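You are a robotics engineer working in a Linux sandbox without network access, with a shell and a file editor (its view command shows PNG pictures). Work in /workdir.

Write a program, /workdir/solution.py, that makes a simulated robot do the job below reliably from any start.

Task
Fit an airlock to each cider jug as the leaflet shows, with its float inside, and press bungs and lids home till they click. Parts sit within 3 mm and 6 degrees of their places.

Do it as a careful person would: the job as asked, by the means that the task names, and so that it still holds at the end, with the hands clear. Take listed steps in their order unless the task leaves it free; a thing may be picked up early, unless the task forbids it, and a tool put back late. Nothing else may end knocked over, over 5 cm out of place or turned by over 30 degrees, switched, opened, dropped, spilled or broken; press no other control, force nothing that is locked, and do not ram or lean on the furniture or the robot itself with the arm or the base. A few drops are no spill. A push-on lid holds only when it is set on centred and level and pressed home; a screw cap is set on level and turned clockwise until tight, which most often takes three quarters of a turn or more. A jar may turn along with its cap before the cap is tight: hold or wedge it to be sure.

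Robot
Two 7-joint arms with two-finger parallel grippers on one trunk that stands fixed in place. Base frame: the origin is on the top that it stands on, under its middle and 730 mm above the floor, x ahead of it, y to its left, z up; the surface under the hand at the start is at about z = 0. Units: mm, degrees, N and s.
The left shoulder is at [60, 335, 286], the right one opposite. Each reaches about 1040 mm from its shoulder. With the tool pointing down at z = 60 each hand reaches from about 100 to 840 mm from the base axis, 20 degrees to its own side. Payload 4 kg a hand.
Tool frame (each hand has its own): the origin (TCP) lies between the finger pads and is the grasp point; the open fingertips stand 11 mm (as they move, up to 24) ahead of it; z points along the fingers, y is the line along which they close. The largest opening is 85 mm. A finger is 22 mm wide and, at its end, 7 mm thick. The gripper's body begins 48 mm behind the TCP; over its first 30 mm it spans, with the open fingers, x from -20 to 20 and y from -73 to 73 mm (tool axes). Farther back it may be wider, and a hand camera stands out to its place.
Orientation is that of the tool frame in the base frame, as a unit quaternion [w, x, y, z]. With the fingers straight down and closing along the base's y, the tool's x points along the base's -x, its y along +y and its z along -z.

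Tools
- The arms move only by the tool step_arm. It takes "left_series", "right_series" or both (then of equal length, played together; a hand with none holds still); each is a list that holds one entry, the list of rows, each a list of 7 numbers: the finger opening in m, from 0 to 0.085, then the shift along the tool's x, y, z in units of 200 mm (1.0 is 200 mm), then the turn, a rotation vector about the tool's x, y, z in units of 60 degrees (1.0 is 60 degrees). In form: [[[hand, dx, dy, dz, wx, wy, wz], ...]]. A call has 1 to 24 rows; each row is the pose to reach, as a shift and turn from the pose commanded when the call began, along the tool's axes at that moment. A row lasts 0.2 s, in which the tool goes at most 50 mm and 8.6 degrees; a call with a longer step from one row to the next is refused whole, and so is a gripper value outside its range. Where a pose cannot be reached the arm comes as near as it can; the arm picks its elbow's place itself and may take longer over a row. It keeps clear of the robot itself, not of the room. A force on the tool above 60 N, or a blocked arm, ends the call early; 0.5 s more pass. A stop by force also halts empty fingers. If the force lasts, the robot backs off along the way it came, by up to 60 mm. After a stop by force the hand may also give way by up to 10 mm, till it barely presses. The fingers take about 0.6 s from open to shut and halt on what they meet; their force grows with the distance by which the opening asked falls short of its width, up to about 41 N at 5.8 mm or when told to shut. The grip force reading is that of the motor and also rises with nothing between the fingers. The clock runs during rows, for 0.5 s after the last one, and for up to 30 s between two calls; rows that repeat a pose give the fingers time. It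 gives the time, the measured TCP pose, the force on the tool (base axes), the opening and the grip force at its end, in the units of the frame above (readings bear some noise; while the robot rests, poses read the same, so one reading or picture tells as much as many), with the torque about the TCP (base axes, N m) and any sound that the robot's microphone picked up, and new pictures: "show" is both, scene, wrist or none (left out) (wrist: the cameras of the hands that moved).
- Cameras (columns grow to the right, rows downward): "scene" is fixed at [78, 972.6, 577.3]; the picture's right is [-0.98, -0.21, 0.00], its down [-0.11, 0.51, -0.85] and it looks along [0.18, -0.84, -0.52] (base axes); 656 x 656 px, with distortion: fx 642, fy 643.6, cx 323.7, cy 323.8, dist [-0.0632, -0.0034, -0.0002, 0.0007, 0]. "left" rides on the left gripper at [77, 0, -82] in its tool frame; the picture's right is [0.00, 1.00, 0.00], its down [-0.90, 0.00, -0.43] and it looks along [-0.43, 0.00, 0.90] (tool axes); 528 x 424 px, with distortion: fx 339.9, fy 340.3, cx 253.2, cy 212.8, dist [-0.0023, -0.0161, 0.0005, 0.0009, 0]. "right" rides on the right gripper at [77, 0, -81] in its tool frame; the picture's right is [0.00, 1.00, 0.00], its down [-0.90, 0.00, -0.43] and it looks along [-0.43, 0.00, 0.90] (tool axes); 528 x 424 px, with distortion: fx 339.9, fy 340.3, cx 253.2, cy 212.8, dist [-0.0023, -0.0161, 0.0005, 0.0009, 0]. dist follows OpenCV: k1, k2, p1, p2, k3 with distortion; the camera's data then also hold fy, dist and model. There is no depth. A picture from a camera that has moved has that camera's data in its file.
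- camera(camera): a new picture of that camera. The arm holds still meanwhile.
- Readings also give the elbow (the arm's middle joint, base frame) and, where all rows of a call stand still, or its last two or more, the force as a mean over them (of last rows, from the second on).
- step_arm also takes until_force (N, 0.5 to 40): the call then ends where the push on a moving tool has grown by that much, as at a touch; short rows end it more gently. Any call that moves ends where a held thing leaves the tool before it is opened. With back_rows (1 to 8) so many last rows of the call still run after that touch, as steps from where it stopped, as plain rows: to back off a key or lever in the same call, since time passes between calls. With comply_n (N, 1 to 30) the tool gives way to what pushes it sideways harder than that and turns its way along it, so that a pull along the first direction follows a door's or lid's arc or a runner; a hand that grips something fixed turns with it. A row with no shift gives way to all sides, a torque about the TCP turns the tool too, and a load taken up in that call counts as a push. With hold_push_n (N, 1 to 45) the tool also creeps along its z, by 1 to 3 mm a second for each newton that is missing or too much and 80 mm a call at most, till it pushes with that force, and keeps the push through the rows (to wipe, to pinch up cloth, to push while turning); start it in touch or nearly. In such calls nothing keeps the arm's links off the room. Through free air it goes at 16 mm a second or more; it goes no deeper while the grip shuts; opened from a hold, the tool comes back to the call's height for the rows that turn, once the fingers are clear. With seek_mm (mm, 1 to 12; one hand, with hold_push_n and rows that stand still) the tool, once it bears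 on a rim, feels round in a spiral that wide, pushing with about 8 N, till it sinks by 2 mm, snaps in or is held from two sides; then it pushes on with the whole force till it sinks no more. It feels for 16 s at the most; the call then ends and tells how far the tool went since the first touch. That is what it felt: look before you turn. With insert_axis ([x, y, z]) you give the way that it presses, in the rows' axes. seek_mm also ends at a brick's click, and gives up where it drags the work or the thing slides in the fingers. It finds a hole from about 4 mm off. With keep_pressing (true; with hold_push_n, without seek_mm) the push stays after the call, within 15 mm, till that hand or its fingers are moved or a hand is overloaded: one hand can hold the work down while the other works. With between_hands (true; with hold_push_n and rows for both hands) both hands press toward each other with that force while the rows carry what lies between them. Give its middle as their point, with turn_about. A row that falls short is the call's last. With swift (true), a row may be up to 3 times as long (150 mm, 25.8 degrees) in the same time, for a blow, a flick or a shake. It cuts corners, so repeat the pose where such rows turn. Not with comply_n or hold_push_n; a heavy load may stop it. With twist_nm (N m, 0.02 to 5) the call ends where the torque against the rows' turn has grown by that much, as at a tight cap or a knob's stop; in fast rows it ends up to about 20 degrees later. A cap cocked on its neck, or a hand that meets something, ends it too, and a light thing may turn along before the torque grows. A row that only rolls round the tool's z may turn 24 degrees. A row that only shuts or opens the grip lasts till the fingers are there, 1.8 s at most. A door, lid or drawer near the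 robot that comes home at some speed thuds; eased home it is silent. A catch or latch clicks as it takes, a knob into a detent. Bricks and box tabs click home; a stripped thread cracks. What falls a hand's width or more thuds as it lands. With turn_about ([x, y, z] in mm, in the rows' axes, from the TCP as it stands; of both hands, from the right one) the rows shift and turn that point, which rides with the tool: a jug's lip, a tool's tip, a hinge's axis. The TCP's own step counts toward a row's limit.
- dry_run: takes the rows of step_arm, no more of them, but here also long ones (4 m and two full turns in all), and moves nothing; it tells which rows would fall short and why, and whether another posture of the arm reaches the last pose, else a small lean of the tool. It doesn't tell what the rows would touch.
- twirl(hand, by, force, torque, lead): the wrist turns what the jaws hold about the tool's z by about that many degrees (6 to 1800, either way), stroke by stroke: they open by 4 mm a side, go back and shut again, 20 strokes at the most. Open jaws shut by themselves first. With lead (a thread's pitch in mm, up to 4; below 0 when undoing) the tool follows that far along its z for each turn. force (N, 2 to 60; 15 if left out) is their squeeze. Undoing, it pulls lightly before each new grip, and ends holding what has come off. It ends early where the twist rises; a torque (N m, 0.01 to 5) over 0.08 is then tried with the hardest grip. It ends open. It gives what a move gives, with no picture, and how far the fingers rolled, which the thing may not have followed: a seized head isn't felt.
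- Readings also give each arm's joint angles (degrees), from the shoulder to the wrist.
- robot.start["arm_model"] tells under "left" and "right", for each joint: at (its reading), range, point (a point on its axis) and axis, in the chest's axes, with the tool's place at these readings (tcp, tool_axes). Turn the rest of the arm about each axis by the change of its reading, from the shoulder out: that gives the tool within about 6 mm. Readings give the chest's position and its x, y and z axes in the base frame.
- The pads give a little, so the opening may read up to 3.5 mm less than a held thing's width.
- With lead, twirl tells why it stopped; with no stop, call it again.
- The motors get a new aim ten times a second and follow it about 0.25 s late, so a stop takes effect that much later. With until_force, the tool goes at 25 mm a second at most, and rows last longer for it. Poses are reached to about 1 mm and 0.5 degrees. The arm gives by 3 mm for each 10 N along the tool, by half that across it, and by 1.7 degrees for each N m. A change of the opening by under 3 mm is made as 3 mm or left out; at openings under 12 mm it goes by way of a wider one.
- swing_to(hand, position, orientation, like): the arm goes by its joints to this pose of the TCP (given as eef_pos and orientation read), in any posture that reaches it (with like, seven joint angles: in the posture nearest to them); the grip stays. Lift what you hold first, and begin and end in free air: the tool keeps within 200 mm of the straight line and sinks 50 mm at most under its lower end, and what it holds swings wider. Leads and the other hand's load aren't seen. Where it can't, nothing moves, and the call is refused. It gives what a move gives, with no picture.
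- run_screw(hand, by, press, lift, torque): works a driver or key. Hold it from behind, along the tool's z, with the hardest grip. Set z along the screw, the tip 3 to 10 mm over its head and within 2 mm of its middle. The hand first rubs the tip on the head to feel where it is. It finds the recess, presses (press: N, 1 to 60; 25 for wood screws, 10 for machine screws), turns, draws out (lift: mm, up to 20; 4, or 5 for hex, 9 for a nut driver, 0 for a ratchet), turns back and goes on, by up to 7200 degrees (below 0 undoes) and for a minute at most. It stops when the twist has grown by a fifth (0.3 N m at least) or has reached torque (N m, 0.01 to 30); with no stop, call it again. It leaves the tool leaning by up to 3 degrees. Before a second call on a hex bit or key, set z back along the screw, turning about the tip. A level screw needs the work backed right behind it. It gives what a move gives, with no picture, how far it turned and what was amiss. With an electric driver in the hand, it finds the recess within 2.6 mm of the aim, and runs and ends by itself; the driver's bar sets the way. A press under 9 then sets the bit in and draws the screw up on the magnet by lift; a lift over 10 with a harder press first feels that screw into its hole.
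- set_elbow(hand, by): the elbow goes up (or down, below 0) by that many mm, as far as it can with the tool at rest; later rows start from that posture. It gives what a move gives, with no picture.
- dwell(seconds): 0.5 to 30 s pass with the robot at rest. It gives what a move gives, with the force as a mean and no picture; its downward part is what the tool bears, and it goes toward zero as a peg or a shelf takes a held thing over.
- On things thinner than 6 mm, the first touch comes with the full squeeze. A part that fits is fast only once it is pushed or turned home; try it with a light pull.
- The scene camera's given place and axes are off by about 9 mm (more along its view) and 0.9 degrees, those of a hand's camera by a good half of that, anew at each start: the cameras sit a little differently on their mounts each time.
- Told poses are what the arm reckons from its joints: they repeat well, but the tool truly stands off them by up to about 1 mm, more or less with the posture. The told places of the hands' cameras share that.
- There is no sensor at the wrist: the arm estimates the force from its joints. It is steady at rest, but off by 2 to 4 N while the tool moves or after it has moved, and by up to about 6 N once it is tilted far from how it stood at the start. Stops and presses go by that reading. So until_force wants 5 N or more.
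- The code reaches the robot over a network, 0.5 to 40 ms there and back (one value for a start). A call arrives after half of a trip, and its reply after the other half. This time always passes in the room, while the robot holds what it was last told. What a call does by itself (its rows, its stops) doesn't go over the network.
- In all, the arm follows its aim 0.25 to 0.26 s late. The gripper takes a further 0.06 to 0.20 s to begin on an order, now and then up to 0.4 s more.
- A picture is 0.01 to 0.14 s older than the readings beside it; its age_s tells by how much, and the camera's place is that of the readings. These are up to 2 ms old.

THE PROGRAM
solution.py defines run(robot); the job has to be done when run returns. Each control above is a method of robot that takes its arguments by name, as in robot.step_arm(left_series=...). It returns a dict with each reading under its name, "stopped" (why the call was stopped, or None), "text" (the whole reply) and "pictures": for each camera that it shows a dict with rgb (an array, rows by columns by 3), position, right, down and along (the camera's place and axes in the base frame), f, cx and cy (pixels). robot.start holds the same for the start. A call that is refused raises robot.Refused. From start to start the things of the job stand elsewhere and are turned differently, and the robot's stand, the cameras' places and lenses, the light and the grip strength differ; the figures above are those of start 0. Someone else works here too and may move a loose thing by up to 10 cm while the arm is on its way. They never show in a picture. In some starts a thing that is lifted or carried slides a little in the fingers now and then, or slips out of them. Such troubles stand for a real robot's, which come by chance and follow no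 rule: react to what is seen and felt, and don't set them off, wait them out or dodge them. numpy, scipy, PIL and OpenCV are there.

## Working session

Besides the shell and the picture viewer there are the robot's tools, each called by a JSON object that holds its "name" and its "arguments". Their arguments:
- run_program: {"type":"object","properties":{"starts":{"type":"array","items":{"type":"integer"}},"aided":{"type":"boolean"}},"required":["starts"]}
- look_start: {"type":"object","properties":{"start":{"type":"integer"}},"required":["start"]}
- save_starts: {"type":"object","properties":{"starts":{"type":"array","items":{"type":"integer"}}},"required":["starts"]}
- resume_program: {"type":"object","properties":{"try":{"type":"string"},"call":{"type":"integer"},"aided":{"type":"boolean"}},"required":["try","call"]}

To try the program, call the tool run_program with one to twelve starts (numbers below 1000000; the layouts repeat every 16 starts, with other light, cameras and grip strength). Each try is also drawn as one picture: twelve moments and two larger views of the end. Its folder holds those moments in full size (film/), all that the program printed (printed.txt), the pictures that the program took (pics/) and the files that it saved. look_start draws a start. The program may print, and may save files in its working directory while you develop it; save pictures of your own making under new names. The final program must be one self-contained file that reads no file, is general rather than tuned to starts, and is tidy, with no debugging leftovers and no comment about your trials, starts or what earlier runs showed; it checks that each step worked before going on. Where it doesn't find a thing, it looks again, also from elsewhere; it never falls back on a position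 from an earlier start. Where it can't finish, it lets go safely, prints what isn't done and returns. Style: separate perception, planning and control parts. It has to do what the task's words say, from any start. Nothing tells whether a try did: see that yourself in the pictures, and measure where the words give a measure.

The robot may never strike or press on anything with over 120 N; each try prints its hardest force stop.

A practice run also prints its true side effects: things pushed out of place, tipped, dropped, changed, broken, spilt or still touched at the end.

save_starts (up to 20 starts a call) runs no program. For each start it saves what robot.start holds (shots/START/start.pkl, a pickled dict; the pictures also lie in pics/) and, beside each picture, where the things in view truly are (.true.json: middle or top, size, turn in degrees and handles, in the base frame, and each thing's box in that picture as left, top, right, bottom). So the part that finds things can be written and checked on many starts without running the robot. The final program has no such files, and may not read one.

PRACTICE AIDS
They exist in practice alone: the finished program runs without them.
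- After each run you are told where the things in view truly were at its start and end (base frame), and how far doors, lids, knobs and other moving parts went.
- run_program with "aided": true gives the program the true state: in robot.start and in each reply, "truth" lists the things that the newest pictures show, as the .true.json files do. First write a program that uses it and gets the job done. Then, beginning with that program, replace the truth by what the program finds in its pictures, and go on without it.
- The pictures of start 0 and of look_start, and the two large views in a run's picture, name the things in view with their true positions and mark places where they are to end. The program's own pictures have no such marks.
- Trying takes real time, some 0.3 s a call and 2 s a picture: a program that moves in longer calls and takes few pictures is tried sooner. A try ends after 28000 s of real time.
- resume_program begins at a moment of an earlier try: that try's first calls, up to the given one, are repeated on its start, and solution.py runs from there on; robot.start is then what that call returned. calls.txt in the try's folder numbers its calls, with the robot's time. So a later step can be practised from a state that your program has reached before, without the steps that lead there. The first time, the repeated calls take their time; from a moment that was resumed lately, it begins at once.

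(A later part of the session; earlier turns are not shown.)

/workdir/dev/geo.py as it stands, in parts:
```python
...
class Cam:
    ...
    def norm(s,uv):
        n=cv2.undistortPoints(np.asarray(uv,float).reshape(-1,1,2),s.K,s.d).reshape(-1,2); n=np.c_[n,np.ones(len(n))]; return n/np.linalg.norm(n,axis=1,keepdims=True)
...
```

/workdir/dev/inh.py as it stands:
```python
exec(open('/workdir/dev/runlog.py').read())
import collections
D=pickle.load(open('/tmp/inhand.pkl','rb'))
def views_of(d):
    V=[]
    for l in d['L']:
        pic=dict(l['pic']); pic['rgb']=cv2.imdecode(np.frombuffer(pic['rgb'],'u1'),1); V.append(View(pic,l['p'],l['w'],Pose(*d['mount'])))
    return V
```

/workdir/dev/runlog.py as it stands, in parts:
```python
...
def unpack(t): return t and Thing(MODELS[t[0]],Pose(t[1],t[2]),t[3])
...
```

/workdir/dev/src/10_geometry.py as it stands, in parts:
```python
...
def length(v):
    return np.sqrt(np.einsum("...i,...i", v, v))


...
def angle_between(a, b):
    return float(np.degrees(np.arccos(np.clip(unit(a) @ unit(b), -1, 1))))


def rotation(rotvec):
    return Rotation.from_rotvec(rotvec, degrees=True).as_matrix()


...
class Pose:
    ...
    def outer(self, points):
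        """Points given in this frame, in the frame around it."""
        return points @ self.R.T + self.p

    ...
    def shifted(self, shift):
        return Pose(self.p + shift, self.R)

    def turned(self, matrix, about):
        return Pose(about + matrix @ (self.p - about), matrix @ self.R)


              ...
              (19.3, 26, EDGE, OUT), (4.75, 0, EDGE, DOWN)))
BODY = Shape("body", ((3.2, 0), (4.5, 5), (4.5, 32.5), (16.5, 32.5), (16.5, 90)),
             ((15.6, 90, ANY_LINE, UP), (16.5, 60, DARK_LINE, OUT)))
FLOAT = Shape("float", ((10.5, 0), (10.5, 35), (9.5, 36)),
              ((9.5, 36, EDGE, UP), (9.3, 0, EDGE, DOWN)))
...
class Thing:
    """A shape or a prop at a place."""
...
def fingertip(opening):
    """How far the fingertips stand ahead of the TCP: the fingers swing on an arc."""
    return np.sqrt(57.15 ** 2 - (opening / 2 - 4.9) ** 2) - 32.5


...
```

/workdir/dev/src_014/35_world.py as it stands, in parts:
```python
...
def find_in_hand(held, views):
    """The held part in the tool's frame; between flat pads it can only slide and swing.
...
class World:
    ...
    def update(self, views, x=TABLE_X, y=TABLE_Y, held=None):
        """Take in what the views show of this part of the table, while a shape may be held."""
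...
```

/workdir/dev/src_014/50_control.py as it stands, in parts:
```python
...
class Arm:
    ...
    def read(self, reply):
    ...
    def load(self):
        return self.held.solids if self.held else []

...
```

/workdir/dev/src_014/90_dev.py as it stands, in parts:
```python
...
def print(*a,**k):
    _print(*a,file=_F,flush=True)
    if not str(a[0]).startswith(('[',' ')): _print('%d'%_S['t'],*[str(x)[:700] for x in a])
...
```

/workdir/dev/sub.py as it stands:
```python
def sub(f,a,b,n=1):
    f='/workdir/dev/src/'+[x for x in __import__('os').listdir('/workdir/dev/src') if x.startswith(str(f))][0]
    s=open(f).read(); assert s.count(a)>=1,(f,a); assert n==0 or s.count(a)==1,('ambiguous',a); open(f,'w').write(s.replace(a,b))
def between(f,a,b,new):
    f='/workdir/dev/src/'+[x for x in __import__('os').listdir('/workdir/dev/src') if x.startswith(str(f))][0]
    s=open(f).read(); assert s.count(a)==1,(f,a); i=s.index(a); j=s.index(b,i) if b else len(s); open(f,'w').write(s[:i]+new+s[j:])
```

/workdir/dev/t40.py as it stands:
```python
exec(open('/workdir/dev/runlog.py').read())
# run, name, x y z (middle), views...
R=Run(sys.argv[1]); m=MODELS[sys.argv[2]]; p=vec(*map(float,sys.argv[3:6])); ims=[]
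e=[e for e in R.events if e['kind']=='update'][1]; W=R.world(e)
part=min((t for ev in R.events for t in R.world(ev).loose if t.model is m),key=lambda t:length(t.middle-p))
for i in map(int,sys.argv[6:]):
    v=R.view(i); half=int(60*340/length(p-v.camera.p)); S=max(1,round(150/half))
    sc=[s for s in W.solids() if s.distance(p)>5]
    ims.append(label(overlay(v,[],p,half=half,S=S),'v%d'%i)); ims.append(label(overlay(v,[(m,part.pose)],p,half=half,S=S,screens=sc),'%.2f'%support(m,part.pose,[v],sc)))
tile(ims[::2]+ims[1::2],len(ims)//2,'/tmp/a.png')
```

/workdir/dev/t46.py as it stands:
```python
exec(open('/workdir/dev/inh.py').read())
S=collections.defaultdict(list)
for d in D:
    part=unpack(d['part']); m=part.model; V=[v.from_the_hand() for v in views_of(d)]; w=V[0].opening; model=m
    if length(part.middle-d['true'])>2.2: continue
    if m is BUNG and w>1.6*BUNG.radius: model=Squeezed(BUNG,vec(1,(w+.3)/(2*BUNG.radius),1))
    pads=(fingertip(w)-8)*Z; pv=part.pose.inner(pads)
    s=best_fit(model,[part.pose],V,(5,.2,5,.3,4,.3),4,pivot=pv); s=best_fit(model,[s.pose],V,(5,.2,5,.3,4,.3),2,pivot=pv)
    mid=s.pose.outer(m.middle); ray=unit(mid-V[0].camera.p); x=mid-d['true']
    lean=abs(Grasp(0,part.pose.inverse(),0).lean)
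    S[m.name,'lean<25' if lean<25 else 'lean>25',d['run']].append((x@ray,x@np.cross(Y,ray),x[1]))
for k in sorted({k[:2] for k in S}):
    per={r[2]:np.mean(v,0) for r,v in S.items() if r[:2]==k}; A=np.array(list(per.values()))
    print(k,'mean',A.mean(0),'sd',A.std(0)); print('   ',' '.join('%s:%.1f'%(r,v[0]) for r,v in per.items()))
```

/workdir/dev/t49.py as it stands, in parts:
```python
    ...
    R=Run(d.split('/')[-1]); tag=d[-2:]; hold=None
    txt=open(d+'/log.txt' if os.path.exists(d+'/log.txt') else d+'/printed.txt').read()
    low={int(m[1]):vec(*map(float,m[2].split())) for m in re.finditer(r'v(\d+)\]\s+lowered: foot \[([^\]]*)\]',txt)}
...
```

```bash
cd /workdir && export OMP_NUM_THREADS=1 OPENBLAS_NUM_THREADS=1; python - <<'E'
exec(open('dev/sub.py').read())
sub(10,'(4.5, 32.5), (16.5, 32.5), (16.5, 90)),','(4.5, 32.7), (16.5, 32.7), (16.5, 89), (16.25, 90)),')
sub(10,'((10.5, 0), (10.5, 35), (9.5, 36))','((10.5, 0), (10.5, 34.6), (9.5, 36))')
E
python dev/t46.py > /tmp/o1 & cat > dev/t51.py <<'E'
# slide decision: real no-slide cases and made-up slides (the prior is moved)
exec(open('/workdir/dev/inh.py').read())
LEAST_CLOSE_SUPPORT.update({k:0.0 for k in LEAST_CLOSE_SUPPORT}); _bf=best_fit; last=[]
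def best_fit(m,*a,**k):
    r=_bf(m,*a,**k); last.append(r); return r
rng=np.random.default_rng(int(sys.argv[1])); out=[]
for d in D[int(sys.argv[1])::2]:
    part=unpack(d['part']); m=part.model
    if length(part.middle-d['true'])>1.8: continue
    V=views_of(d)
    for mag in (0,rng.uniform(2,9)):
        a=rng.uniform(0,2*np.pi) if rng.random()<.5 else np.pi/2
        pads=(fingertip(V[0].opening)-8)*Z
        prior=Thing(m,part.pose.turned(rotation(rng.normal()*3*(mag>0)*Y),pads).shifted(-mag*vec(np.cos(a),0,np.sin(a))))
        find_in_hand(prior,V); slid,kept=last[-2:]
        out.append((m.name,len(V),mag,[(t.score,t.pose.outer(m.middle)-d['true'],angle_between(t.pose.z,part.pose.z),t.pose.z) for t in (slid,kept)],part.pose.z))
pickle.dump(out,open('/tmp/d%s.pkl'%sys.argv[1],'wb'))
E
python dev/t51.py 0; wait; cat /tmp/o1; python dev/t51.py 1
```

```text
('body', 'lean<25') mean [ 1.09 -0.4  -0.05] sd [0.65 0.29 0.23]
    32:1.5 33:0.1 34:1.2 35:1.8 36:1.1 37:1.3 38:1.8 44:0.7 45:2.0 46:0.2 48:0.2 49:-0.1 51:1.2 52:1.9 55:1.3 56:1.9 57:0.8 59:0.7 60:0.7 61:0.6 62:1.8
('body', 'lean>25') mean [ 0.22 -0.61  0.17] sd [0.57 0.29 0.33]
    32:0.1 33:-0.4 35:-1.0 38:0.7 48:0.3 49:0.1 51:0.9 55:0.8 57:0.6
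('bung', 'lean<25') mean [ 0.32 -0.62 -0.18] sd [0.53 0.28 0.27]
    32:1.1 33:-0.8 34:-0.3 35:0.5 36:1.1 37:-0.3 38:0.5 39:1.4 41:0.6 44:-0.2 45:-0.2 46:0.2 48:0.3 49:0.2 51:0.7 52:0.8 55:0.8 56:0.5 57:0.7 59:-0.2 60:0.5 61:-0.1 62:0.3 63:-0.4
('bung', 'lean>25') mean [-0.28 -0.14 -0.14] sd [0.62 0.3  0.44]
    34:-0.2 35:-0.1 38:0.0 39:-1.7 46:0.0 51:0.1 55:-0.8 56:0.3 59:0.3 62:0.0 63:-1.1
('float', 'lean<25') mean [ 0.55 -0.55 -0.02] sd [0.52 0.25 0.24]
    34:0.8 37:-0.1 38:1.8 44:0.4 45:-0.1 46:0.2 48:0.2 49:0.4 51:0.9 52:0.2 57:0.9 59:1.0 60:0.2 61:0.1 62:1.3
('float', 'lean>25') mean [ 0.42 -0.65 -0.  ] sd [1.04 0.4  0.28]
    44:-0.3 45:0.2 46:0.7 51:0.2 60:-0.4 61:-0.3 62:2.8
('lid', 'lean<25') mean [-0.14 -0.3  -0.05] sd [0.34 0.21 0.19]
    34:-0.7 37:-0.7 38:0.1 45:-0.4 48:-0.4 49:-0.5 51:0.2 52:-0.1 57:-0.1 59:0.4 60:0.3 61:0.1 62:-0.0
Still running in the background as job /tmp/bash_jobs.1000/86387c11d2b1 (pid 6020).
```

```bash
cat /tmp/bash_jobs.1000/86387c11d2b1/rc 2>/dev/null; ls -la /tmp/d0.pkl /tmp/d1.pkl; ps aux | grep t51 | head -3
```

```text
0
-rw-r--r-- 1 agent agent 156535 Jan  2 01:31 /tmp/d0.pkl
-rw-r--r-- 1 agent agent 155842 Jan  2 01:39 /tmp/d1.pkl
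agent     6147  0.0  0.0   4320  2648 ?        S    01:41   0:00 grep t51
```

```bash
cd /workdir && cat > dev/t52.py <<'E'
import pickle,numpy as np
np.set_printoptions(precision=2,suppress=True,linewidth=200)
O=sum((pickle.load(open('/tmp/d%d.pkl'%i,'rb')) for i in (0,1)),[])
def herr(t,axis): e=t[1]-axis*(t[1]@axis); return np.linalg.norm(e)
for name in ('bung','body','float','lid'):
    for thr in (-1,0.05,0.11,0.14,0.17,0.2,0.25):
        s=''
        for slide in (0,1):
            E=[];A=[]
            for n,k,mag,(sl,ke),ax in O:
                if n!=name or (mag>0)!=slide: continue
                t=ke if ke[0]>sl[0]-thr else sl; E.append(herr(t,ax)); A.append(t[2])
            s+=' | n%d h %s a %s'%(len(E),np.percentile(E,[50,90,97,100]),np.percentile(A,[90,100]))
        print(name,thr,s)
    print('   chosen score min', np.percentile([max(sl[0],ke[0]) for n,k,mag,(sl,ke),ax in O if n==name],[0,2,10]), 'wrong(>4mm) slid scores',sorted(round(sl[0],2) for n,k,mag,(sl,ke),ax in O if n==name and np.linalg.norm(sl[1])>5))
E
python dev/t52.py
```

```text
bung -1  | n136 h [0.79 1.47 1.77 2.17] a [1.32 5.64] | n136 h [0.81 1.48 1.84 2.17] a [1.38 5.65]
bung 0.05  | n136 h [0.67 1.29 1.63 2.17] a [1.09 5.64] | n136 h [0.81 1.48 1.84 2.17] a [1.38 5.65]
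bung 0.11  | n136 h [0.58 1.18 1.35 1.5 ] a [0.45 4.73] | n136 h [0.81 1.48 2.   3.01] a [1.53 5.65]
bung 0.14  | n136 h [0.58 1.18 1.35 1.5 ] a [0.42 1.15] | n136 h [0.81 1.63 2.04 3.7 ] a [1.62 5.65]
bung 0.17  | n136 h [0.58 1.18 1.35 1.5 ] a [0.42 1.15] | n136 h [0.81 1.63 2.04 3.7 ] a [1.62 5.65]
bung 0.2  | n136 h [0.58 1.18 1.35 1.5 ] a [0.41 0.8 ] | n136 h [0.81 1.63 2.04 3.7 ] a [1.67 5.65]
bung 0.25  | n136 h [0.58 1.18 1.35 1.5 ] a [0.41 0.8 ] | n136 h [0.81 1.67 2.17 3.7 ] a [1.73 5.65]
   chosen score min [0.54 0.56 0.62] wrong(>4mm) slid scores []
body -1  | n150 h [0.9  1.81 2.3  4.45] a [1.22 2.77] | n150 h [0.87 1.81 2.3  2.94] a [1.26 6.75]
body 0.05  | n150 h [0.73 1.45 1.91 2.45] a [0.91 2.54] | n150 h [0.87 1.81 2.3  2.94] a [1.26 6.75]
body 0.11  | n150 h [0.62 1.33 1.82 2.45] a [0.59 2.54] | n150 h [0.88 1.83 2.3  2.94] a [1.26 6.75]
body 0.14  | n150 h [0.6  1.23 1.38 1.83] a [0.53 2.54] | n150 h [0.92 1.99 2.42 3.12] a [1.29 6.75]
body 0.17  | n150 h [0.6  1.23 1.38 1.83] a [0.53 2.54] | n150 h [1.   2.05 2.73 8.07] a [1.38 6.75]
body 0.2  | n150 h [0.6  1.23 1.38 1.83] a [0.53 2.54] | n150 h [1.   2.06 2.73 8.07] a [1.36 6.75]
body 0.25  | n150 h [0.6  1.23 1.38 1.83] a [0.53 1.22] | n150 h [1.05 2.31 3.29 8.07] a [1.41 6.75]
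   chosen score min [0.34 0.5  0.57] wrong(>4mm) slid scores [0.66, 0.66]
float -1  | n104 h [0.76 1.46 1.82 2.46] a [1.01 1.34] | n104 h [0.76 1.44 1.82 2.39] a [1.03 1.41]
float 0.05  | n104 h [0.69 1.33 1.65 2.46] a [0.48 1.34] | n104 h [0.76 1.44 1.82 2.39] a [1.03 1.41]
float 0.11  | n104 h [0.64 1.17 1.57 2.46] a [0.39 1.34] | n104 h [0.76 1.44 1.82 2.39] a [1.06 1.92]
float 0.14  | n104 h [0.64 1.17 1.57 2.46] a [0.39 1.34] | n104 h [0.78 1.54 1.93 2.53] a [1.08 3.68]
float 0.17  | n104 h [0.64 1.17 1.52 1.82] a [0.39 1.34] | n104 h [0.83 1.78 2.37 3.19] a [1.16 5.  ]
float 0.2  | n104 h [0.64 1.17 1.52 1.82] a [0.39 1.34] | n104 h [0.84 1.8  2.52 3.43] a [1.16 5.  ]
float 0.25  | n104 h [0.62 1.16 1.51 1.82] a [0.38 0.57] | n104 h [0.9  2.14 3.23 6.38] a [2.07 6.37]
   chosen score min [0.49 0.5  0.58] wrong(>4mm) slid scores []
lid -1  | n77 h [0.55 0.93 1.1  1.18] a [1.   4.53] | n77 h [0.53 0.94 1.1  1.19] a [0.96 3.95]
lid 0.05  | n77 h [0.53 0.97 1.22 1.49] a [0.34 2.75] | n77 h [0.53 0.94 1.1  1.19] a [0.96 4.05]
lid 0.11  | n77 h [0.53 0.97 1.29 1.49] a [0.33 2.75] | n77 h [0.53 0.94 1.1  1.19] a [0.96 4.05]
lid 0.14  | n77 h [0.53 0.96 1.29 1.49] a [0.32 2.75] | n77 h [0.53 0.89 1.1  1.19] a [0.99 4.05]
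lid 0.17  | n77 h [0.53 0.96 1.29 1.49] a [0.32 2.75] | n77 h [0.53 0.89 1.1  1.19] a [0.99 4.05]
lid 0.2  | n77 h [0.54 0.96 1.29 1.49] a [0.32 0.81] | n77 h [0.53 0.89 1.1  1.19] a [0.99 4.05]
lid 0.25  | n77 h [0.54 0.96 1.29 1.49] a [0.32 0.81] | n77 h [0.53 0.94 1.15 1.19] a [1.02 4.05]
   chosen score min [0.63 0.65 0.67] wrong(>4mm) slid scores []
```

```bash
cd /workdir && for f in runs/014_*/log.txt runs/013_*/printed.txt; do grep -H -B2 -A6 "left the\|held thing\|isn't in the hand\|thud" $f | grep -v "update props" | cut -c6-330 | sed 's/\/log.txt//; s/\/printed.txt//'; done | head -90
```

```text
014_start49-[843.6 #431 v90] ERRAND lid [ 356.3 -178.6    6. ] t0 left jug 100 cost 0.16 lean 0 tilt 0 open+18 [ 60.  55.   0.  74.  -0.  51. 120.]
014_start49-[850.7 #436 v91]    refit  lid [ 356.3 -179.2    6.1] t0.0 s0.74 err [ 0.3 -0.2  0.1] tilt 0 moved [-0.  -0.6  0.1] col 0.87
014_start49:Setback: the lid isn't in the hand.
014_start49-[861.6 #444 v92] LOOK AROUND [ 356.9 -178.7   89.5] False
014_start49-      lid [ 271 -226    6] t0 0.80
014_start49-[880.2 #455 v96] ERRAND lid [ 270.9 -226.3    6. ] t0 left jug 100 cost 0.21 lean 0 tilt 0 open+18 [ 69.  55.   0.  72.   0.  52. 111.]
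014_start49-[889.7 #460 v97]    refit  lid [ 271.2 -226.4    6.1] t0.0 s0.72 err [ 0.2 -0.4  0.1] tilt 0 moved [ 0.2 -0.1  0.1] col 0.87
014_start49-[898.8 #465 v98]    inhand s0.61 d [-0.1 -0.  -0. ] turn 0.2 tilt 0.1 err [0.3 0.  0.5] tilt 0 w 38.0 20.0
014_start61-[593.4 #283 v60]    refit  float [160.3 524.8  27. ] t0.0 s0.54 err [ 0.3 -0.2  0. ] tilt 0 moved [-0.4 -0.6  0. ] col 0.87
014_start61-[601.8 #288 v61]    inhand s0.46 d [-0.4 -0.  -0. ] turn 0.1 tilt 0.3 err [ 0.4 -0.1  0.3] tilt 0 w 20.8 17.4
014_start61:[605.3 #290 v61]    heard thud f [-1.   0.3 -1.6]
014_start61:[605.3 #290 v61]    stopped stopped (left hand): the held thing left the tool; the commanded pose is now the measured one [216.1 485.5 218.3] f [-1.   0.3 -1.6] w 16.8 0.2
014_start61:Setback: the left arm was stopped: stopped (left hand): the held thing left the tool; the commanded pose is now the measured one.
014_start61-[608.2 #293 v61] LOOK AROUND [216.1 485.5 218.3] False
014_start61-      float [344 596  11] t89 0.77 | float [159 546  19] t89 0.66 | lid [290 -45  15] t0 0.86 | lid [ 234 -122   15] t0 0.85 | lid [241  27  15] t0 0.83
014_start61-[626.5 #304 v65] LOOK AROUND [159.2 545.6  19.5] True
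014_start61-      float [344 596  11] t89 0.77 | float [159 546  19] t90 0.67 | lid [290 -45  15] t0 0.86 | lid [ 234 -122   15] t0 0.85 | lid [241  27  15] t0 0.83

014_start61-[728.0 #356 v78] ERRAND float [344.4 596.3  10.5] t89 left jug 0 cost 8.76 lean 90 tilt 14 open+18 [-31.  36.   0. 125.  51.  16. -14.]
014_start61-[748.0 #364 v79]    refit  float [344.  596.3  10.5] t90.2 s0.67 err [-0.   0.3  0.5] tilt 90 moved [-0.4  0.   0. ] col 0.87
014_start61:[755.7 #368 v79]    stopped stopped in row 9 (left hand): the held thing left the tool; the commanded pose is now the measured one [360.  573.8  87.7] f [-1.9  0.6 -1.5] w 15.2 0.0
014_start61:Setback: the left arm didn't get there: stopped in row 9 (left hand): the held thing left the tool; the commanded pose is now the measured one.
014_start61-[758.2 #371 v79] LOOK AROUND [360.  573.8  87.7] False
014_start61-      float [344 562  11] t89 0.78 | lid [290 -45  15] t0 0.86 | lid [ 234 -122   15] t0 0.85 | lid [241  27  15] t0 0.83
014_start61-[771.4 #380 v83] LOOK AROUND [343.6 562.   10.5] True
014_start61-      float [344 562  11] t89 0.79 | lid [290 -45  15] t0 0.86 | lid [ 234 -122   15] t0 0.85 | lid [241  27  15] t0 0.83
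013_start32-Setback: the body isn't where it was.
013_start32-[921.5 #442 v119] SET_DOWN
013_start32:[939.9 #450 v119]    heard thud f [-2.1 -0.7 -0.5]
013_start32-Not done: 1 x body, 3 x float, 3 x lid.
013_start32-VERDICT BAD  bu:0/0/t0 bo:0/0/t0 !!fl:157/-164/t0 !!li:323/-205/t0 bu:0/0/t0 bo:0/0/t0 !!fl:254/-164/t0 !!li:223/-205/t0 bu:1/0/t0 !!bo:100/0/t0 !!fl:353/-164/t0 !!li:124/-205/t0
013_start32-[951.4 #455 v119] END cpu 143
013_start38-[163.9 #46 v17] ERRAND bung [269.4 -33.9  22.5] t0 left jug -100 cost 0.10 lean 0 tilt 0 open+18 [  60.   37.    0.  111.    0.   32. -105.]
013_start38-[179.5 #49 v18]    refit  bung [269.6 -34.3  22.5] t0.0 s0.55 err [ 0.6 -1.3 -0.5] tilt 0 moved [ 0.2 -0.4  0. ] col 0.80
013_start38:[187.1 #53 v18]    stopped stopped in row 6 (left hand): the held thing left the tool; the commanded pose is now the measured one [269.6 -33.7  83.1] f [2.2 0.1 1.4] w 32.5 0.0
013_start38:Setback: the left arm didn't get there: stopped in row 6 (left hand): the held thing left the tool; the commanded pose is now the measured one.
013_start38-[189.8 #56 v18] LOOK AROUND [269.6 -33.7  83.1] False
013_start38-      bung [ 279 -151   17] t64 0.64 | bung [269 -34  22] t0 0.64 | bung [247  31  22] t0 0.63 | body [434 521  45] t0 0.69 | body [374 345  17] t89 0.69 | body [386 576  58] t0 0.52 | float [440 427  18] t0 0.75 | float [260 581  27] t0 0.64 | float [260 526  27] t0 0.55 | lid [356   9  15] t0 0.75 
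013_start38-[207.6 #66 v22] LOOK AROUND [ 278.6 -150.7   17.2] True
013_start38-      bung [247  32  22] t0 0.63 | bung [ 279 -150   17] t64 0.61 | bung [270 -34  22] t0 0.60 | body [434 521  45] t0 0.69 | body [374 345  17] t89 0.69 | body [386 576  58] t0 0.52 | float [440 427  18] t0 0.75 | float [260 581  27] t0 0.64 | float [260 526  27] t0 0.55 | lid [ 344 -118   15] t0 0.
013_start44-Setback: the jug isn't where it was.
013_start44-[789.0 #434 v99] SET_DOWN
013_start44:[805.0 #441 v99]    heard thud, thud f [ 1.2  0.2 -1.4]
013_start44-Not done: 1 x float, 3 x lid.
013_start44-VERDICT BAD  bu:1/0/t0 bo:1/0/t0 fl:1/0/t0 !!li:352/-205/t0 bu:0/0/t0 bo:0/0/t0 fl:0/0/t0 !!li:252/-205/t0 bu:0/0/t0 bo:0/0/t0 !!fl:100/0/t0 !!li:152/-205/t0
013_start44-[811.6 #444 v99] END cpu 81
```

```bash
cd /workdir && export OMP_NUM_THREADS=1 OPENBLAS_NUM_THREADS=1; python - <<'E'
import json,glob
for L in range(16):
    T={}
    for f in glob.glob('/workdir/shots/%d/pics/*.true.json'%L):
        X=json.load(open(f)); X=X if isinstance(X,list) else X.get('things',X)
        for t in X: T[t['name'],tuple(t['centre'])]=t
    print(L,[(t['name'].split()[-1],t['centre'],t['tilt']) for t in T.values() if t['tilt'] not in (0,90) and not (t['tilt']==63 and t['centre'][2]==17)])
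E
head -12 runs/014_start48/log.txt | cut -c1-250; python dev/t40.py 014_start48 bung 211 -29 26 0 1 2 3
```

```text
0 []
1 []
2 [('lid', [332.0, -144.0, 13.0], 24)]
3 [('body', [509.0, 558.0, 16.0], 91)]
4 [('lid', [366.0, -179.0, 12.0], 20)]
5 [('lid', [270.0, -142.0, 13.0], 25)]
6 []
7 [('lid', [270.0, -306.0, 14.0], 27), ('bung', [151.0, -500.0, 17.0], 62)]
8 []
9 []
10 []
11 []
12 []
13 []
14 [('bung', [199.0, -118.0, 17.0], 62)]
15 [('body', [438.0, 563.0, 16.0], 91)]
[114.1 #36 v13] update props {'carrier': ([269.0, 180.0], 0.57), 'rack': ([267.0, 484.0], 0.53), 'board': ([270.0, -93.0], 0.66), 'bench': ([451.0, 551.0], 0.61), 'leaflet': ([440.0, 251.0], 0.66)}
      bung [ 191 -152   22] t0 0.62 | bung [245 -94  22] t0 0.61 | body [474 476  17] t89 0.69 | body [287 484  58] t0 0.56 | body [383 391  45] t0 0.51 | float [205 537  27] t0 0.59 | float [206 481  27] t0 0.52 | float [207 426  27] t0 0.50 | lid [
[114.1 #36 v13] ERRAND bung [245.3 -93.7  22.5] t0 left jug 0 cost 0.15 lean 0 tilt 0 open+18 [ 66.  40.   0. 102.  -0.  37.  99.]
[150.9 #41 v14]    refit  bung [245.3 -95.2  22.6] t0.0 s0.52 err [ 0.3 -0.2 -0.4] tilt 0 moved [ 0.  -1.5  0.1] col 0.80
[159.4 #46 v15]    inhand s0.54 d [ 0.5 -0.   0. ] turn 0.1 tilt 0.4 err [ 0.3 -0.7  0.9] tilt 0 w 34.9 10.8
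[168.1 #52 v17]    inhand s0.56 d [-0.  0. -0.] turn 0.1 tilt 0.5 err [ 0.8 -0.   0.4] tilt 1 w 34.9 11.0
[168.1 #52 v17]    seat [269.7 179.8 137.6] vs nominal [ 0.6 -0.1 -0.4]
[176.3 #56 v17]    stopped stopped in row 12 (left hand): the force on the tool [270.2 179.8 178. ] f [-2.9 -0.8  2.1] w 37.6 25.5
[176.3 #56 v17]    lowered: foot [ 0.2 -0.4  2. ] f [-2.9 -0.8  2.1] [ 30.   4.  -5. 130.   0.  46. 111.]
[185.4 #62 v19]    refit  bung [270.  180.3 152.7] t0.2 s0.54 err [ 1.   0.3 -0.3] tilt 0 moved [0.9 0.4 1.2] col 0.83
[195.1 #68 v19]    stopped stopped in row 7 (left hand): the force on the tool  [268.9 179.7 190.2] f [-0.8  0.   1.1] w 0.0 38.7
[201.8 #74 v19]    heard snap f [-7.6  3.6 33. ]
```

View /tmp/a.png

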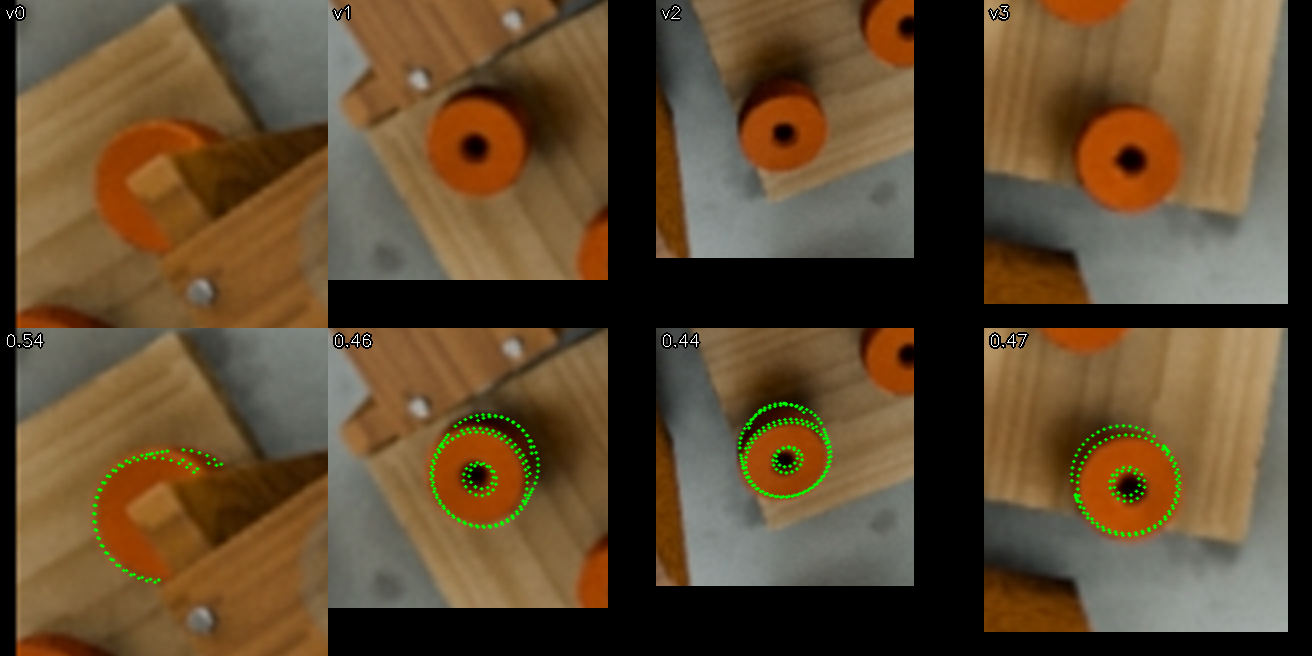

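```bash
cd /workdir && wc -l dev/src/*.py && cat dev/src/00_head.py dev/src/10_geometry.py
```

```text
    17 dev/src/00_head.py
   391 dev/src/10_geometry.py
   319 dev/src/20_vision.py
   198 dev/src/30_scene.py
   146 dev/src/35_world.py
   624 dev/src/40_planning.py
   418 dev/src/50_control.py
   106 dev/src/60_task.py
    96 dev/src/90_dev.py
  2315 total
"""Fit an airlock to each of three cider jugs: bungs, then bodies, then floats, then lids.

The file has five parts: geometry, perception, planning, control and the task itself.
Lengths are in mm, angles in degrees and forces in N, in the robot's base frame.
"""
from contextlib import suppress
from copy import copy
from dataclasses import dataclass, field, replace
from functools import cache
from itertools import permutations, product

import cv2
import numpy as np
from scipy.ndimage import maximum_filter
from scipy.optimize import least_squares
from scipy.spatial.transform import Rotation

# ======================================================================================
# Geometry: poses, solids and the shapes of the things and of the hand
# ======================================================================================

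X, Y, Z = np.eye(3)
ZERO = np.zeros(3)


def vec(*values):
    return np.array(values, float)


def length(v):
    return np.sqrt(np.einsum("...i,...i", v, v))


def unit(v):
    return v / np.maximum(length(v), 1e-9)[..., None]


def angle_between(a, b):
    return float(np.degrees(np.arccos(np.clip(unit(a) @ unit(b), -1, 1))))


def rotation(rotvec):
    return Rotation.from_rotvec(rotvec, degrees=True).as_matrix()


def rotvec_of(matrix):
    return Rotation.from_matrix(matrix).as_rotvec(degrees=True)


def heading(degrees):
    """The level unit vector at this angle from the base's x."""
    return vec(np.cos(np.radians(degrees)), np.sin(np.radians(degrees)), 0)


def leaning(tilt, yaw):
    return np.cos(np.radians(tilt)) * Z + np.sin(np.radians(tilt)) * heading(yaw)


def axes_along(z, x_hint=None):
    """Axes (as columns) with this z, and x as near to the hint as it can be."""
    z = unit(z)
    if x_hint is None:
        x_hint = X if abs(z[0]) < 0.9 else Y
    x = unit(x_hint - z * (x_hint @ z))
    return np.stack([x, np.cross(z, x), z], axis=1)


def turn_onto(a, b):
    """The least rotation that takes direction a to direction b."""
    return rotation(unit(np.cross(a, b)) * angle_between(a, b))


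@dataclass(frozen=True, eq=False)
class Pose:
    p: np.ndarray
    R: np.ndarray = field(default_factory=lambda: np.eye(3))

    def __matmul__(self, other):
        return Pose(self.p + self.R @ other.p, self.R @ other.R)

    @property
    def z(self):
        return self.R[:, 2]

    def inverse(self):
        return Pose(-self.R.T @ self.p, self.R.T)

    def outer(self, points):
        """Points given in this frame, in the frame around it."""
        return points @ self.R.T + self.p

    def inner(self, points):
        """Points given in the frame around this one, in this frame."""
        return (points - self.p) @ self.R

    def shifted(self, shift):
        return Pose(self.p + shift, self.R)

    def turned(self, matrix, about):
        return Pose(about + matrix @ (self.p - about), matrix @ self.R)


def solid_distance(local, half, rounded):
    """How far points are from a box or a cylinder about the origin; below 0 inside it."""
    x, y, z = (np.abs(local[..., i]) - half[..., i] for i in range(3))
    x = np.where(rounded, length(local[..., :2]) - half[..., 0], x)
    y = np.where(rounded, -np.inf, y)
    outside = np.sqrt(sum(np.maximum(gap, 0) ** 2 for gap in (x, y, z)))
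    return outside + np.minimum(np.maximum(np.maximum(x, y), z), 0)


@dataclass(frozen=True, eq=False)
class Solid:
    """A box with these half sizes, or with round=True the cylinder about z within it."""
    pose: Pose
    half: np.ndarray
    round: bool = False

    def distance(self, points):
        return solid_distance(self.pose.inner(points), self.half, self.round)

    def entry(self, eye, rays):
        """How far each ray from the eye goes till it meets the solid (inf if it misses)."""
        normals, half = np.eye(3), self.half
        if self.round:
            normals = np.array([heading(a) for a in (0, 45, 90, 135)] + [Z])
            half = half[[0, 0, 0, 0, 2]]
        start = normals @ self.pose.inner(eye)
        slope = rays @ self.pose.R @ normals.T + 1e-12
        a, b = (-half - start) / slope, (half - start) / slope
        near, far = np.minimum(a, b).max(axis=-1), np.maximum(a, b).min(axis=-1)
        return np.where((near < far) & (far > 0), near, np.inf)

    def grown(self, margin):
        return replace(self, half=self.half + margin)

    def placed(self, pose):
        return replace(self, pose=pose @ self.pose)

    def skin(self, spacing):
        """Points all over the surface, about this far apart."""
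        steps = [np.linspace(-1, 1, int(np.ceil(2 * h / spacing)) + 1) for h in self.half]
        grid = np.stack(np.meshgrid(*steps), axis=-1).reshape(-1, 3)
        grid = grid[np.abs(grid).max(axis=1) == 1]
        if self.round:
            grid[:, :2] = unit(grid[:, :2]) * np.abs(grid[:, :2]).max(axis=1, keepdims=True)
        return self.pose.outer(grid * self.half)


def box(x, y, z):
    """The box that spans these three ranges."""
    spans = np.array([x, y, z], float)
    return Solid(Pose(spans.mean(axis=1)), np.ptp(spans, axis=1) / 2)


def cylinder(radius, z, x=0, y=0):
    return replace(box((x - radius, x + radius), (y - radius, y + radius), z), round=True)


def solids_of(things):
    return [solid for thing in things for solid in thing.solids]


def clearance(points, solids):
    """How far each point is from the nearest solid; below 0 inside one."""
    gaps = np.full(np.shape(points)[:-1], np.inf)
    for solid in solids:
        gaps = np.minimum(gaps, solid.distance(points))
    return gaps


def floor_height(place, solids):
    """The height of what a thing let down over this place would land on."""
    above = vec(*place[:2], 1000)
    return max([0.0] + [1000 - float(solid.entry(above, -Z)) for solid in solids])


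EDGE, DARK_LINE, ANY_LINE = range(3)


@dataclass(frozen=True, eq=False)
class Curves:
    """Points on the curves that a thing shows in a picture, their directions and their look."""
    points: np.ndarray
    tangents: np.ndarray
    look: np.ndarray

    def __getitem__(self, index):
        return Curves(self.points[index], self.tangents[index], self.look[index])

    def seen_from(self, eye):
        return self


def joined(*curves):
    return Curves(*(np.concatenate([getattr(c, name) for c in curves])
                    for name in ("points", "tangents", "look")))


def line(a, b, spacing=2.5):
    a, b = vec(*a), vec(*b)
    n = max(1, round(length(b - a) / spacing))
    points = a + np.outer((np.arange(n) + 0.5) / n, b - a)
    return Curves(points, np.tile(unit(b - a), (n, 1)), np.full(n, EDGE))


def ring(radius, z, x=0, y=0, spacing=2.5, look=EDGE):
    a = np.linspace(0, 2 * np.pi, round(2 * np.pi * radius / spacing), endpoint=False)
    out = np.stack([np.cos(a), np.sin(a), 0 * a], axis=1)
    return Curves(vec(x, y, z) + radius * out, np.cross(Z, out), np.full(len(a), look))


def rectangle(x, y, z, spacing=6):
    corners = [(x[0], y[0], z), (x[1], y[0], z), (x[1], y[1], z), (x[0], y[1], z)]
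    return joined(*(line(corners[i - 1], corners[i], spacing) for i in range(4)))


@dataclass(frozen=True, eq=False)
class Shape:
    """A turned part. Its frame has the origin at its foot and z towards its top."""
    name: str
    profile: tuple      # corners of the outline, (radius, height), from the foot up
    marks: tuple = ()   # further rings: (radius, height, look, outward and upward facing)

    @property
    def height(self):
        return self.profile[-1][1]

    @property
    def radius(self):
        return max(r for r, _ in self.profile)

    @property
    def middle(self):
        return vec(0, 0, self.height / 2)

    @property
    def solids(self):
        """One cylinder for the wide top, and one for the narrow foot if there is one."""
        shoulder = min(h for r, h in self.profile if r == self.radius)
        top = cylinder(self.radius, (shoulder, self.height))
        if shoulder == 0:
            return (top,)
        return top, cylinder(max(r for r, h in self.profile if h < shoulder), (0, shoulder))

    def resting(self, place, axis):
        """The pose with this axis, its middle over the place and its lowest point level with it."""
        pose = Pose(-axis * self.height / 2, axes_along(axis))
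        return pose.shifted(place - self.lowest(pose) * Z)

    def lowest(self, pose):
        return pose.p[2] + min(h * pose.z[2] - r * length(pose.z[:2]) for r, h in self.profile)

    def seen_from(self, eye):
        """The outline, creases and marks that an eye at this place sees."""
        corners = np.array([(0, 0), *self.profile, (0, self.height)], float)
        sides = np.diff(corners, axis=0)
        normals = unit(sides[:, ::-1] * vec(1, -1))

        def facing(points, normal, least=0.05):
            outward = normal[0] * unit(points * vec(1, 1, 0)) + normal[1] * Z
            return np.sum(outward * unit(eye - points), axis=1) > least

        curves = []
        for (r, h), below, above in zip(corners[1:], normals, normals[1:]):
            if below[0] * above[1] > below[1] * above[0]:
                edge = ring(r, h)
                a, b = facing(edge.points, below), facing(edge.points, above)
                curves.append(edge[(a != b) | (a & (below @ above < 0.3))])
        for (r0, h0), (r1, h1), (out, up) in zip(corners, corners[1:], normals):
            grazing = (r0 + up / max(out, 1e-6) * (h0 - eye[2])) / max(length(eye[:2]), 1e-6)
            if abs(grazing) < 0.95:
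                for a in np.arctan2(eye[1], eye[0]) + vec(1, -1) * np.arccos(grazing):
                    way = heading(np.degrees(a))
                    curves.append(line(r0 * way + h0 * Z, r1 * way + h1 * Z))
        curves = joined(*curves)
        sight = curves.points[:, None] + (unit(eye - curves.points)[:, None]
                                          * vec(2, 4, 7, 11, 16, 23, 32, 45)[:, None])
        outline = np.interp(sight[..., 2], corners[1:-1, 1], corners[1:-1, 0], left=0, right=0)
        curves = [curves[~np.any(length(sight[..., :2]) < outline - 0.7, axis=1)]]
        for r, h, look, normal in self.marks:
            mark = ring(r, h, look=look)
            curves.append(mark[facing(mark.points, normal, 0.25)])
        return joined(*curves)


UP, DOWN, OUT = (0, 1), (0, -1), (1, 0)
BUNG = Shape("bung", ((12, 0), (14.2, 4), (14.2, 14), (19.3, 14), (19.3, 26), (18.3, 27)),
             ((4.75, 25, EDGE, UP), (6.4, 27, EDGE, UP), (18.3, 27, EDGE, UP),
              (19.3, 26, EDGE, OUT), (4.75, 0, EDGE, DOWN)))
BODY = Shape("body", ((3.2, 0), (4.5, 5), (4.5, 32.7), (16.5, 32.7), (16.5, 89), (16.25, 90)),
             ((15.6, 90, ANY_LINE, UP), (16.5, 60, DARK_LINE, OUT)))
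FLOAT = Shape("float", ((10.5, 0), (10.5, 34.6), (9.5, 36)),
              ((9.5, 36, EDGE, UP), (9.3, 0, EDGE, DOWN)))
LID = Shape("lid", ((19, 0), (19, 11), (18, 12)), ((19, 11, EDGE, OUT), (17.2, 0, EDGE, DOWN)))
TUBE = joined(ring(4.5, 74.5, spacing=1), ring(2.7, 74.5, spacing=1))     # in the body's cup
RESTING_TILTS = {BUNG: (0, 63, 180), BODY: (90, 180), FLOAT: (0, 90, 180), LID: (0, 180)}


@dataclass(frozen=True, eq=False)
class Squeezed:
    """A shape as it looks when it is scaled along its axes, like rubber in a grip."""
    shape: Shape
    scale: np.ndarray

    def seen_from(self, eye):
        curves = self.shape.seen_from(eye / self.scale)
        return Curves(curves.points * self.scale, unit(curves.tangents * self.scale), curves.look)


@dataclass(frozen=True, eq=False)
class Prop:
    """A thing that stands on the table: the curves that it shows and the room it takes."""
    name: str
    curves: Curves
    solids: tuple

    def seen_from(self, eye):
        return self.curves


@dataclass(eq=False)
class Thing:
    """A shape or a prop at a place."""
    model: object
    pose: Pose
    score: float = 0.0          # how well the pictures bear it out
    inspected: bool = False     # whether it was seen from close by and from several sides

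    @property
    def solids(self):
        return [solid.placed(self.pose) for solid in self.model.solids]

    @property
    def middle(self):
        return self.pose.outer(self.model.middle)


JUGS = (-100, 0, 100)       # along the carrier
PLANK_Z, NECK_Z = 124.5, 152.0
BOARD_Z, RACK_Z, RACKED_BODY_Z, BENCH_Z = 9.0, 45.0, 13.0, 110.0
LEAFLET_SLOPE = 60.0

CARRIER = Prop("carrier", joined(rectangle((-162, 162), (-30, 30), PLANK_Z),
                                 *(ring(24.25, PLANK_Z, x, spacing=4) for x in JUGS)),
               (box((-162, 162), (-52, 52), (0, 47)), box((-162, 162), (-30, 30), (0, PLANK_Z)),
                *(box((x - 6, x + 6), (-52, 52), (0, 118)) for x in (-156, 156)),
                *(cylinder(47, (0, 112), x) for x in JUGS),
                *(cylinder(21, (0, NECK_Z), x) for x in JUGS)))
BOARD = Prop("board", rectangle((-85, 85), (-105, 105), BOARD_Z),
             (box((-85, 85), (-105, 105), (0, BOARD_Z)),))
RACK = Prop("rack", joined(rectangle((-75, 75), (-3, 88), RACK_Z), BOARD.curves,
                           *(ring(5.5, RACK_Z, *hole) for hole in ((-50, 65), (0, 20), (50, 65)))),
            (*BOARD.solids, box((-75, 75), (-3, 88), (0, RACK_Z))))
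BENCH = Prop("bench", joined(line((0, 0, BENCH_Z), (200, 0, BENCH_Z), 5),
                             line((0, 0, BENCH_Z), (0, 250, BENCH_Z), 5)),
             (box((0, 800), (0, 800), (0, BENCH_Z)), box((30, 800), (150, 800), (0, 240))))
LEAFLET = Prop("leaflet", rectangle((-210, 210), (4, 304), 0),
               (box((-210, 210), (0, 306), (-170, 0)),))

# The robot's own stand, and the table with what lines its far edge.

SIDES = {"left": 1, "right": -1}
OTHER = {"left": "right", "right": "left"}


def shoulder(side):
    return vec(60, 330 * SIDES[side], 285.8)


TABLE = box((-500, 1500), (-1500, 1500), (-100, 0))
FIXTURES = (box((790, 1500), (-1500, 1500), (0, 450)),
            box((-90, 60), (-45, 45), (0, 170)),
            box((-400, 10), (-35, 35), (0, 900)),
            *(cylinder(50, (0, 330), *shoulder(side)[:2]) for side in SIDES))

# The hand, in its tool frame.

PAD_HALF_WIDTH = 11.0
WIDE_OPEN = 85.0
CAMERA_MOUNT = Pose(vec(76.85, 0, -81.4), rotation(-25.48 * Y) @ rotation(90 * Z))


def fingertip(opening):
    """How far the fingertips stand ahead of the TCP: the fingers swing on an arc."""
    return np.sqrt(57.15 ** 2 - (opening / 2 - 4.9) ** 2) - 32.5


def finger_solids(opening):
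    h, tip = opening / 2, fingertip(opening)
    solids = []
    for s in (1, -1):
        solids += [box((-11, 11), (s * h, s * (h + 7.5)), (tip - 38, tip)),
                   box((-9, 9), (s * (h + 7), s * (h + 13)), (tip - 40, tip - 6)),
                   box((-19.5, 19.5), (s * (h + 1), s * (h + 32)), (tip - 62, tip - 39))]
    return solids


def hand_solids(opening):
    span = max(opening / 2 + 32, 70)
    return finger_solids(opening) + [
        box((-20, 20), (-span, span), (-100, -48)),
        cylinder(41, (-200, -100)),
        box((35, 104), (-23, 23), (-128, -82)),
        box((35, 87), (-46, 46), (-180, -133)),
        box((-58, -33), (-19, 19), (-126, -86))]
```

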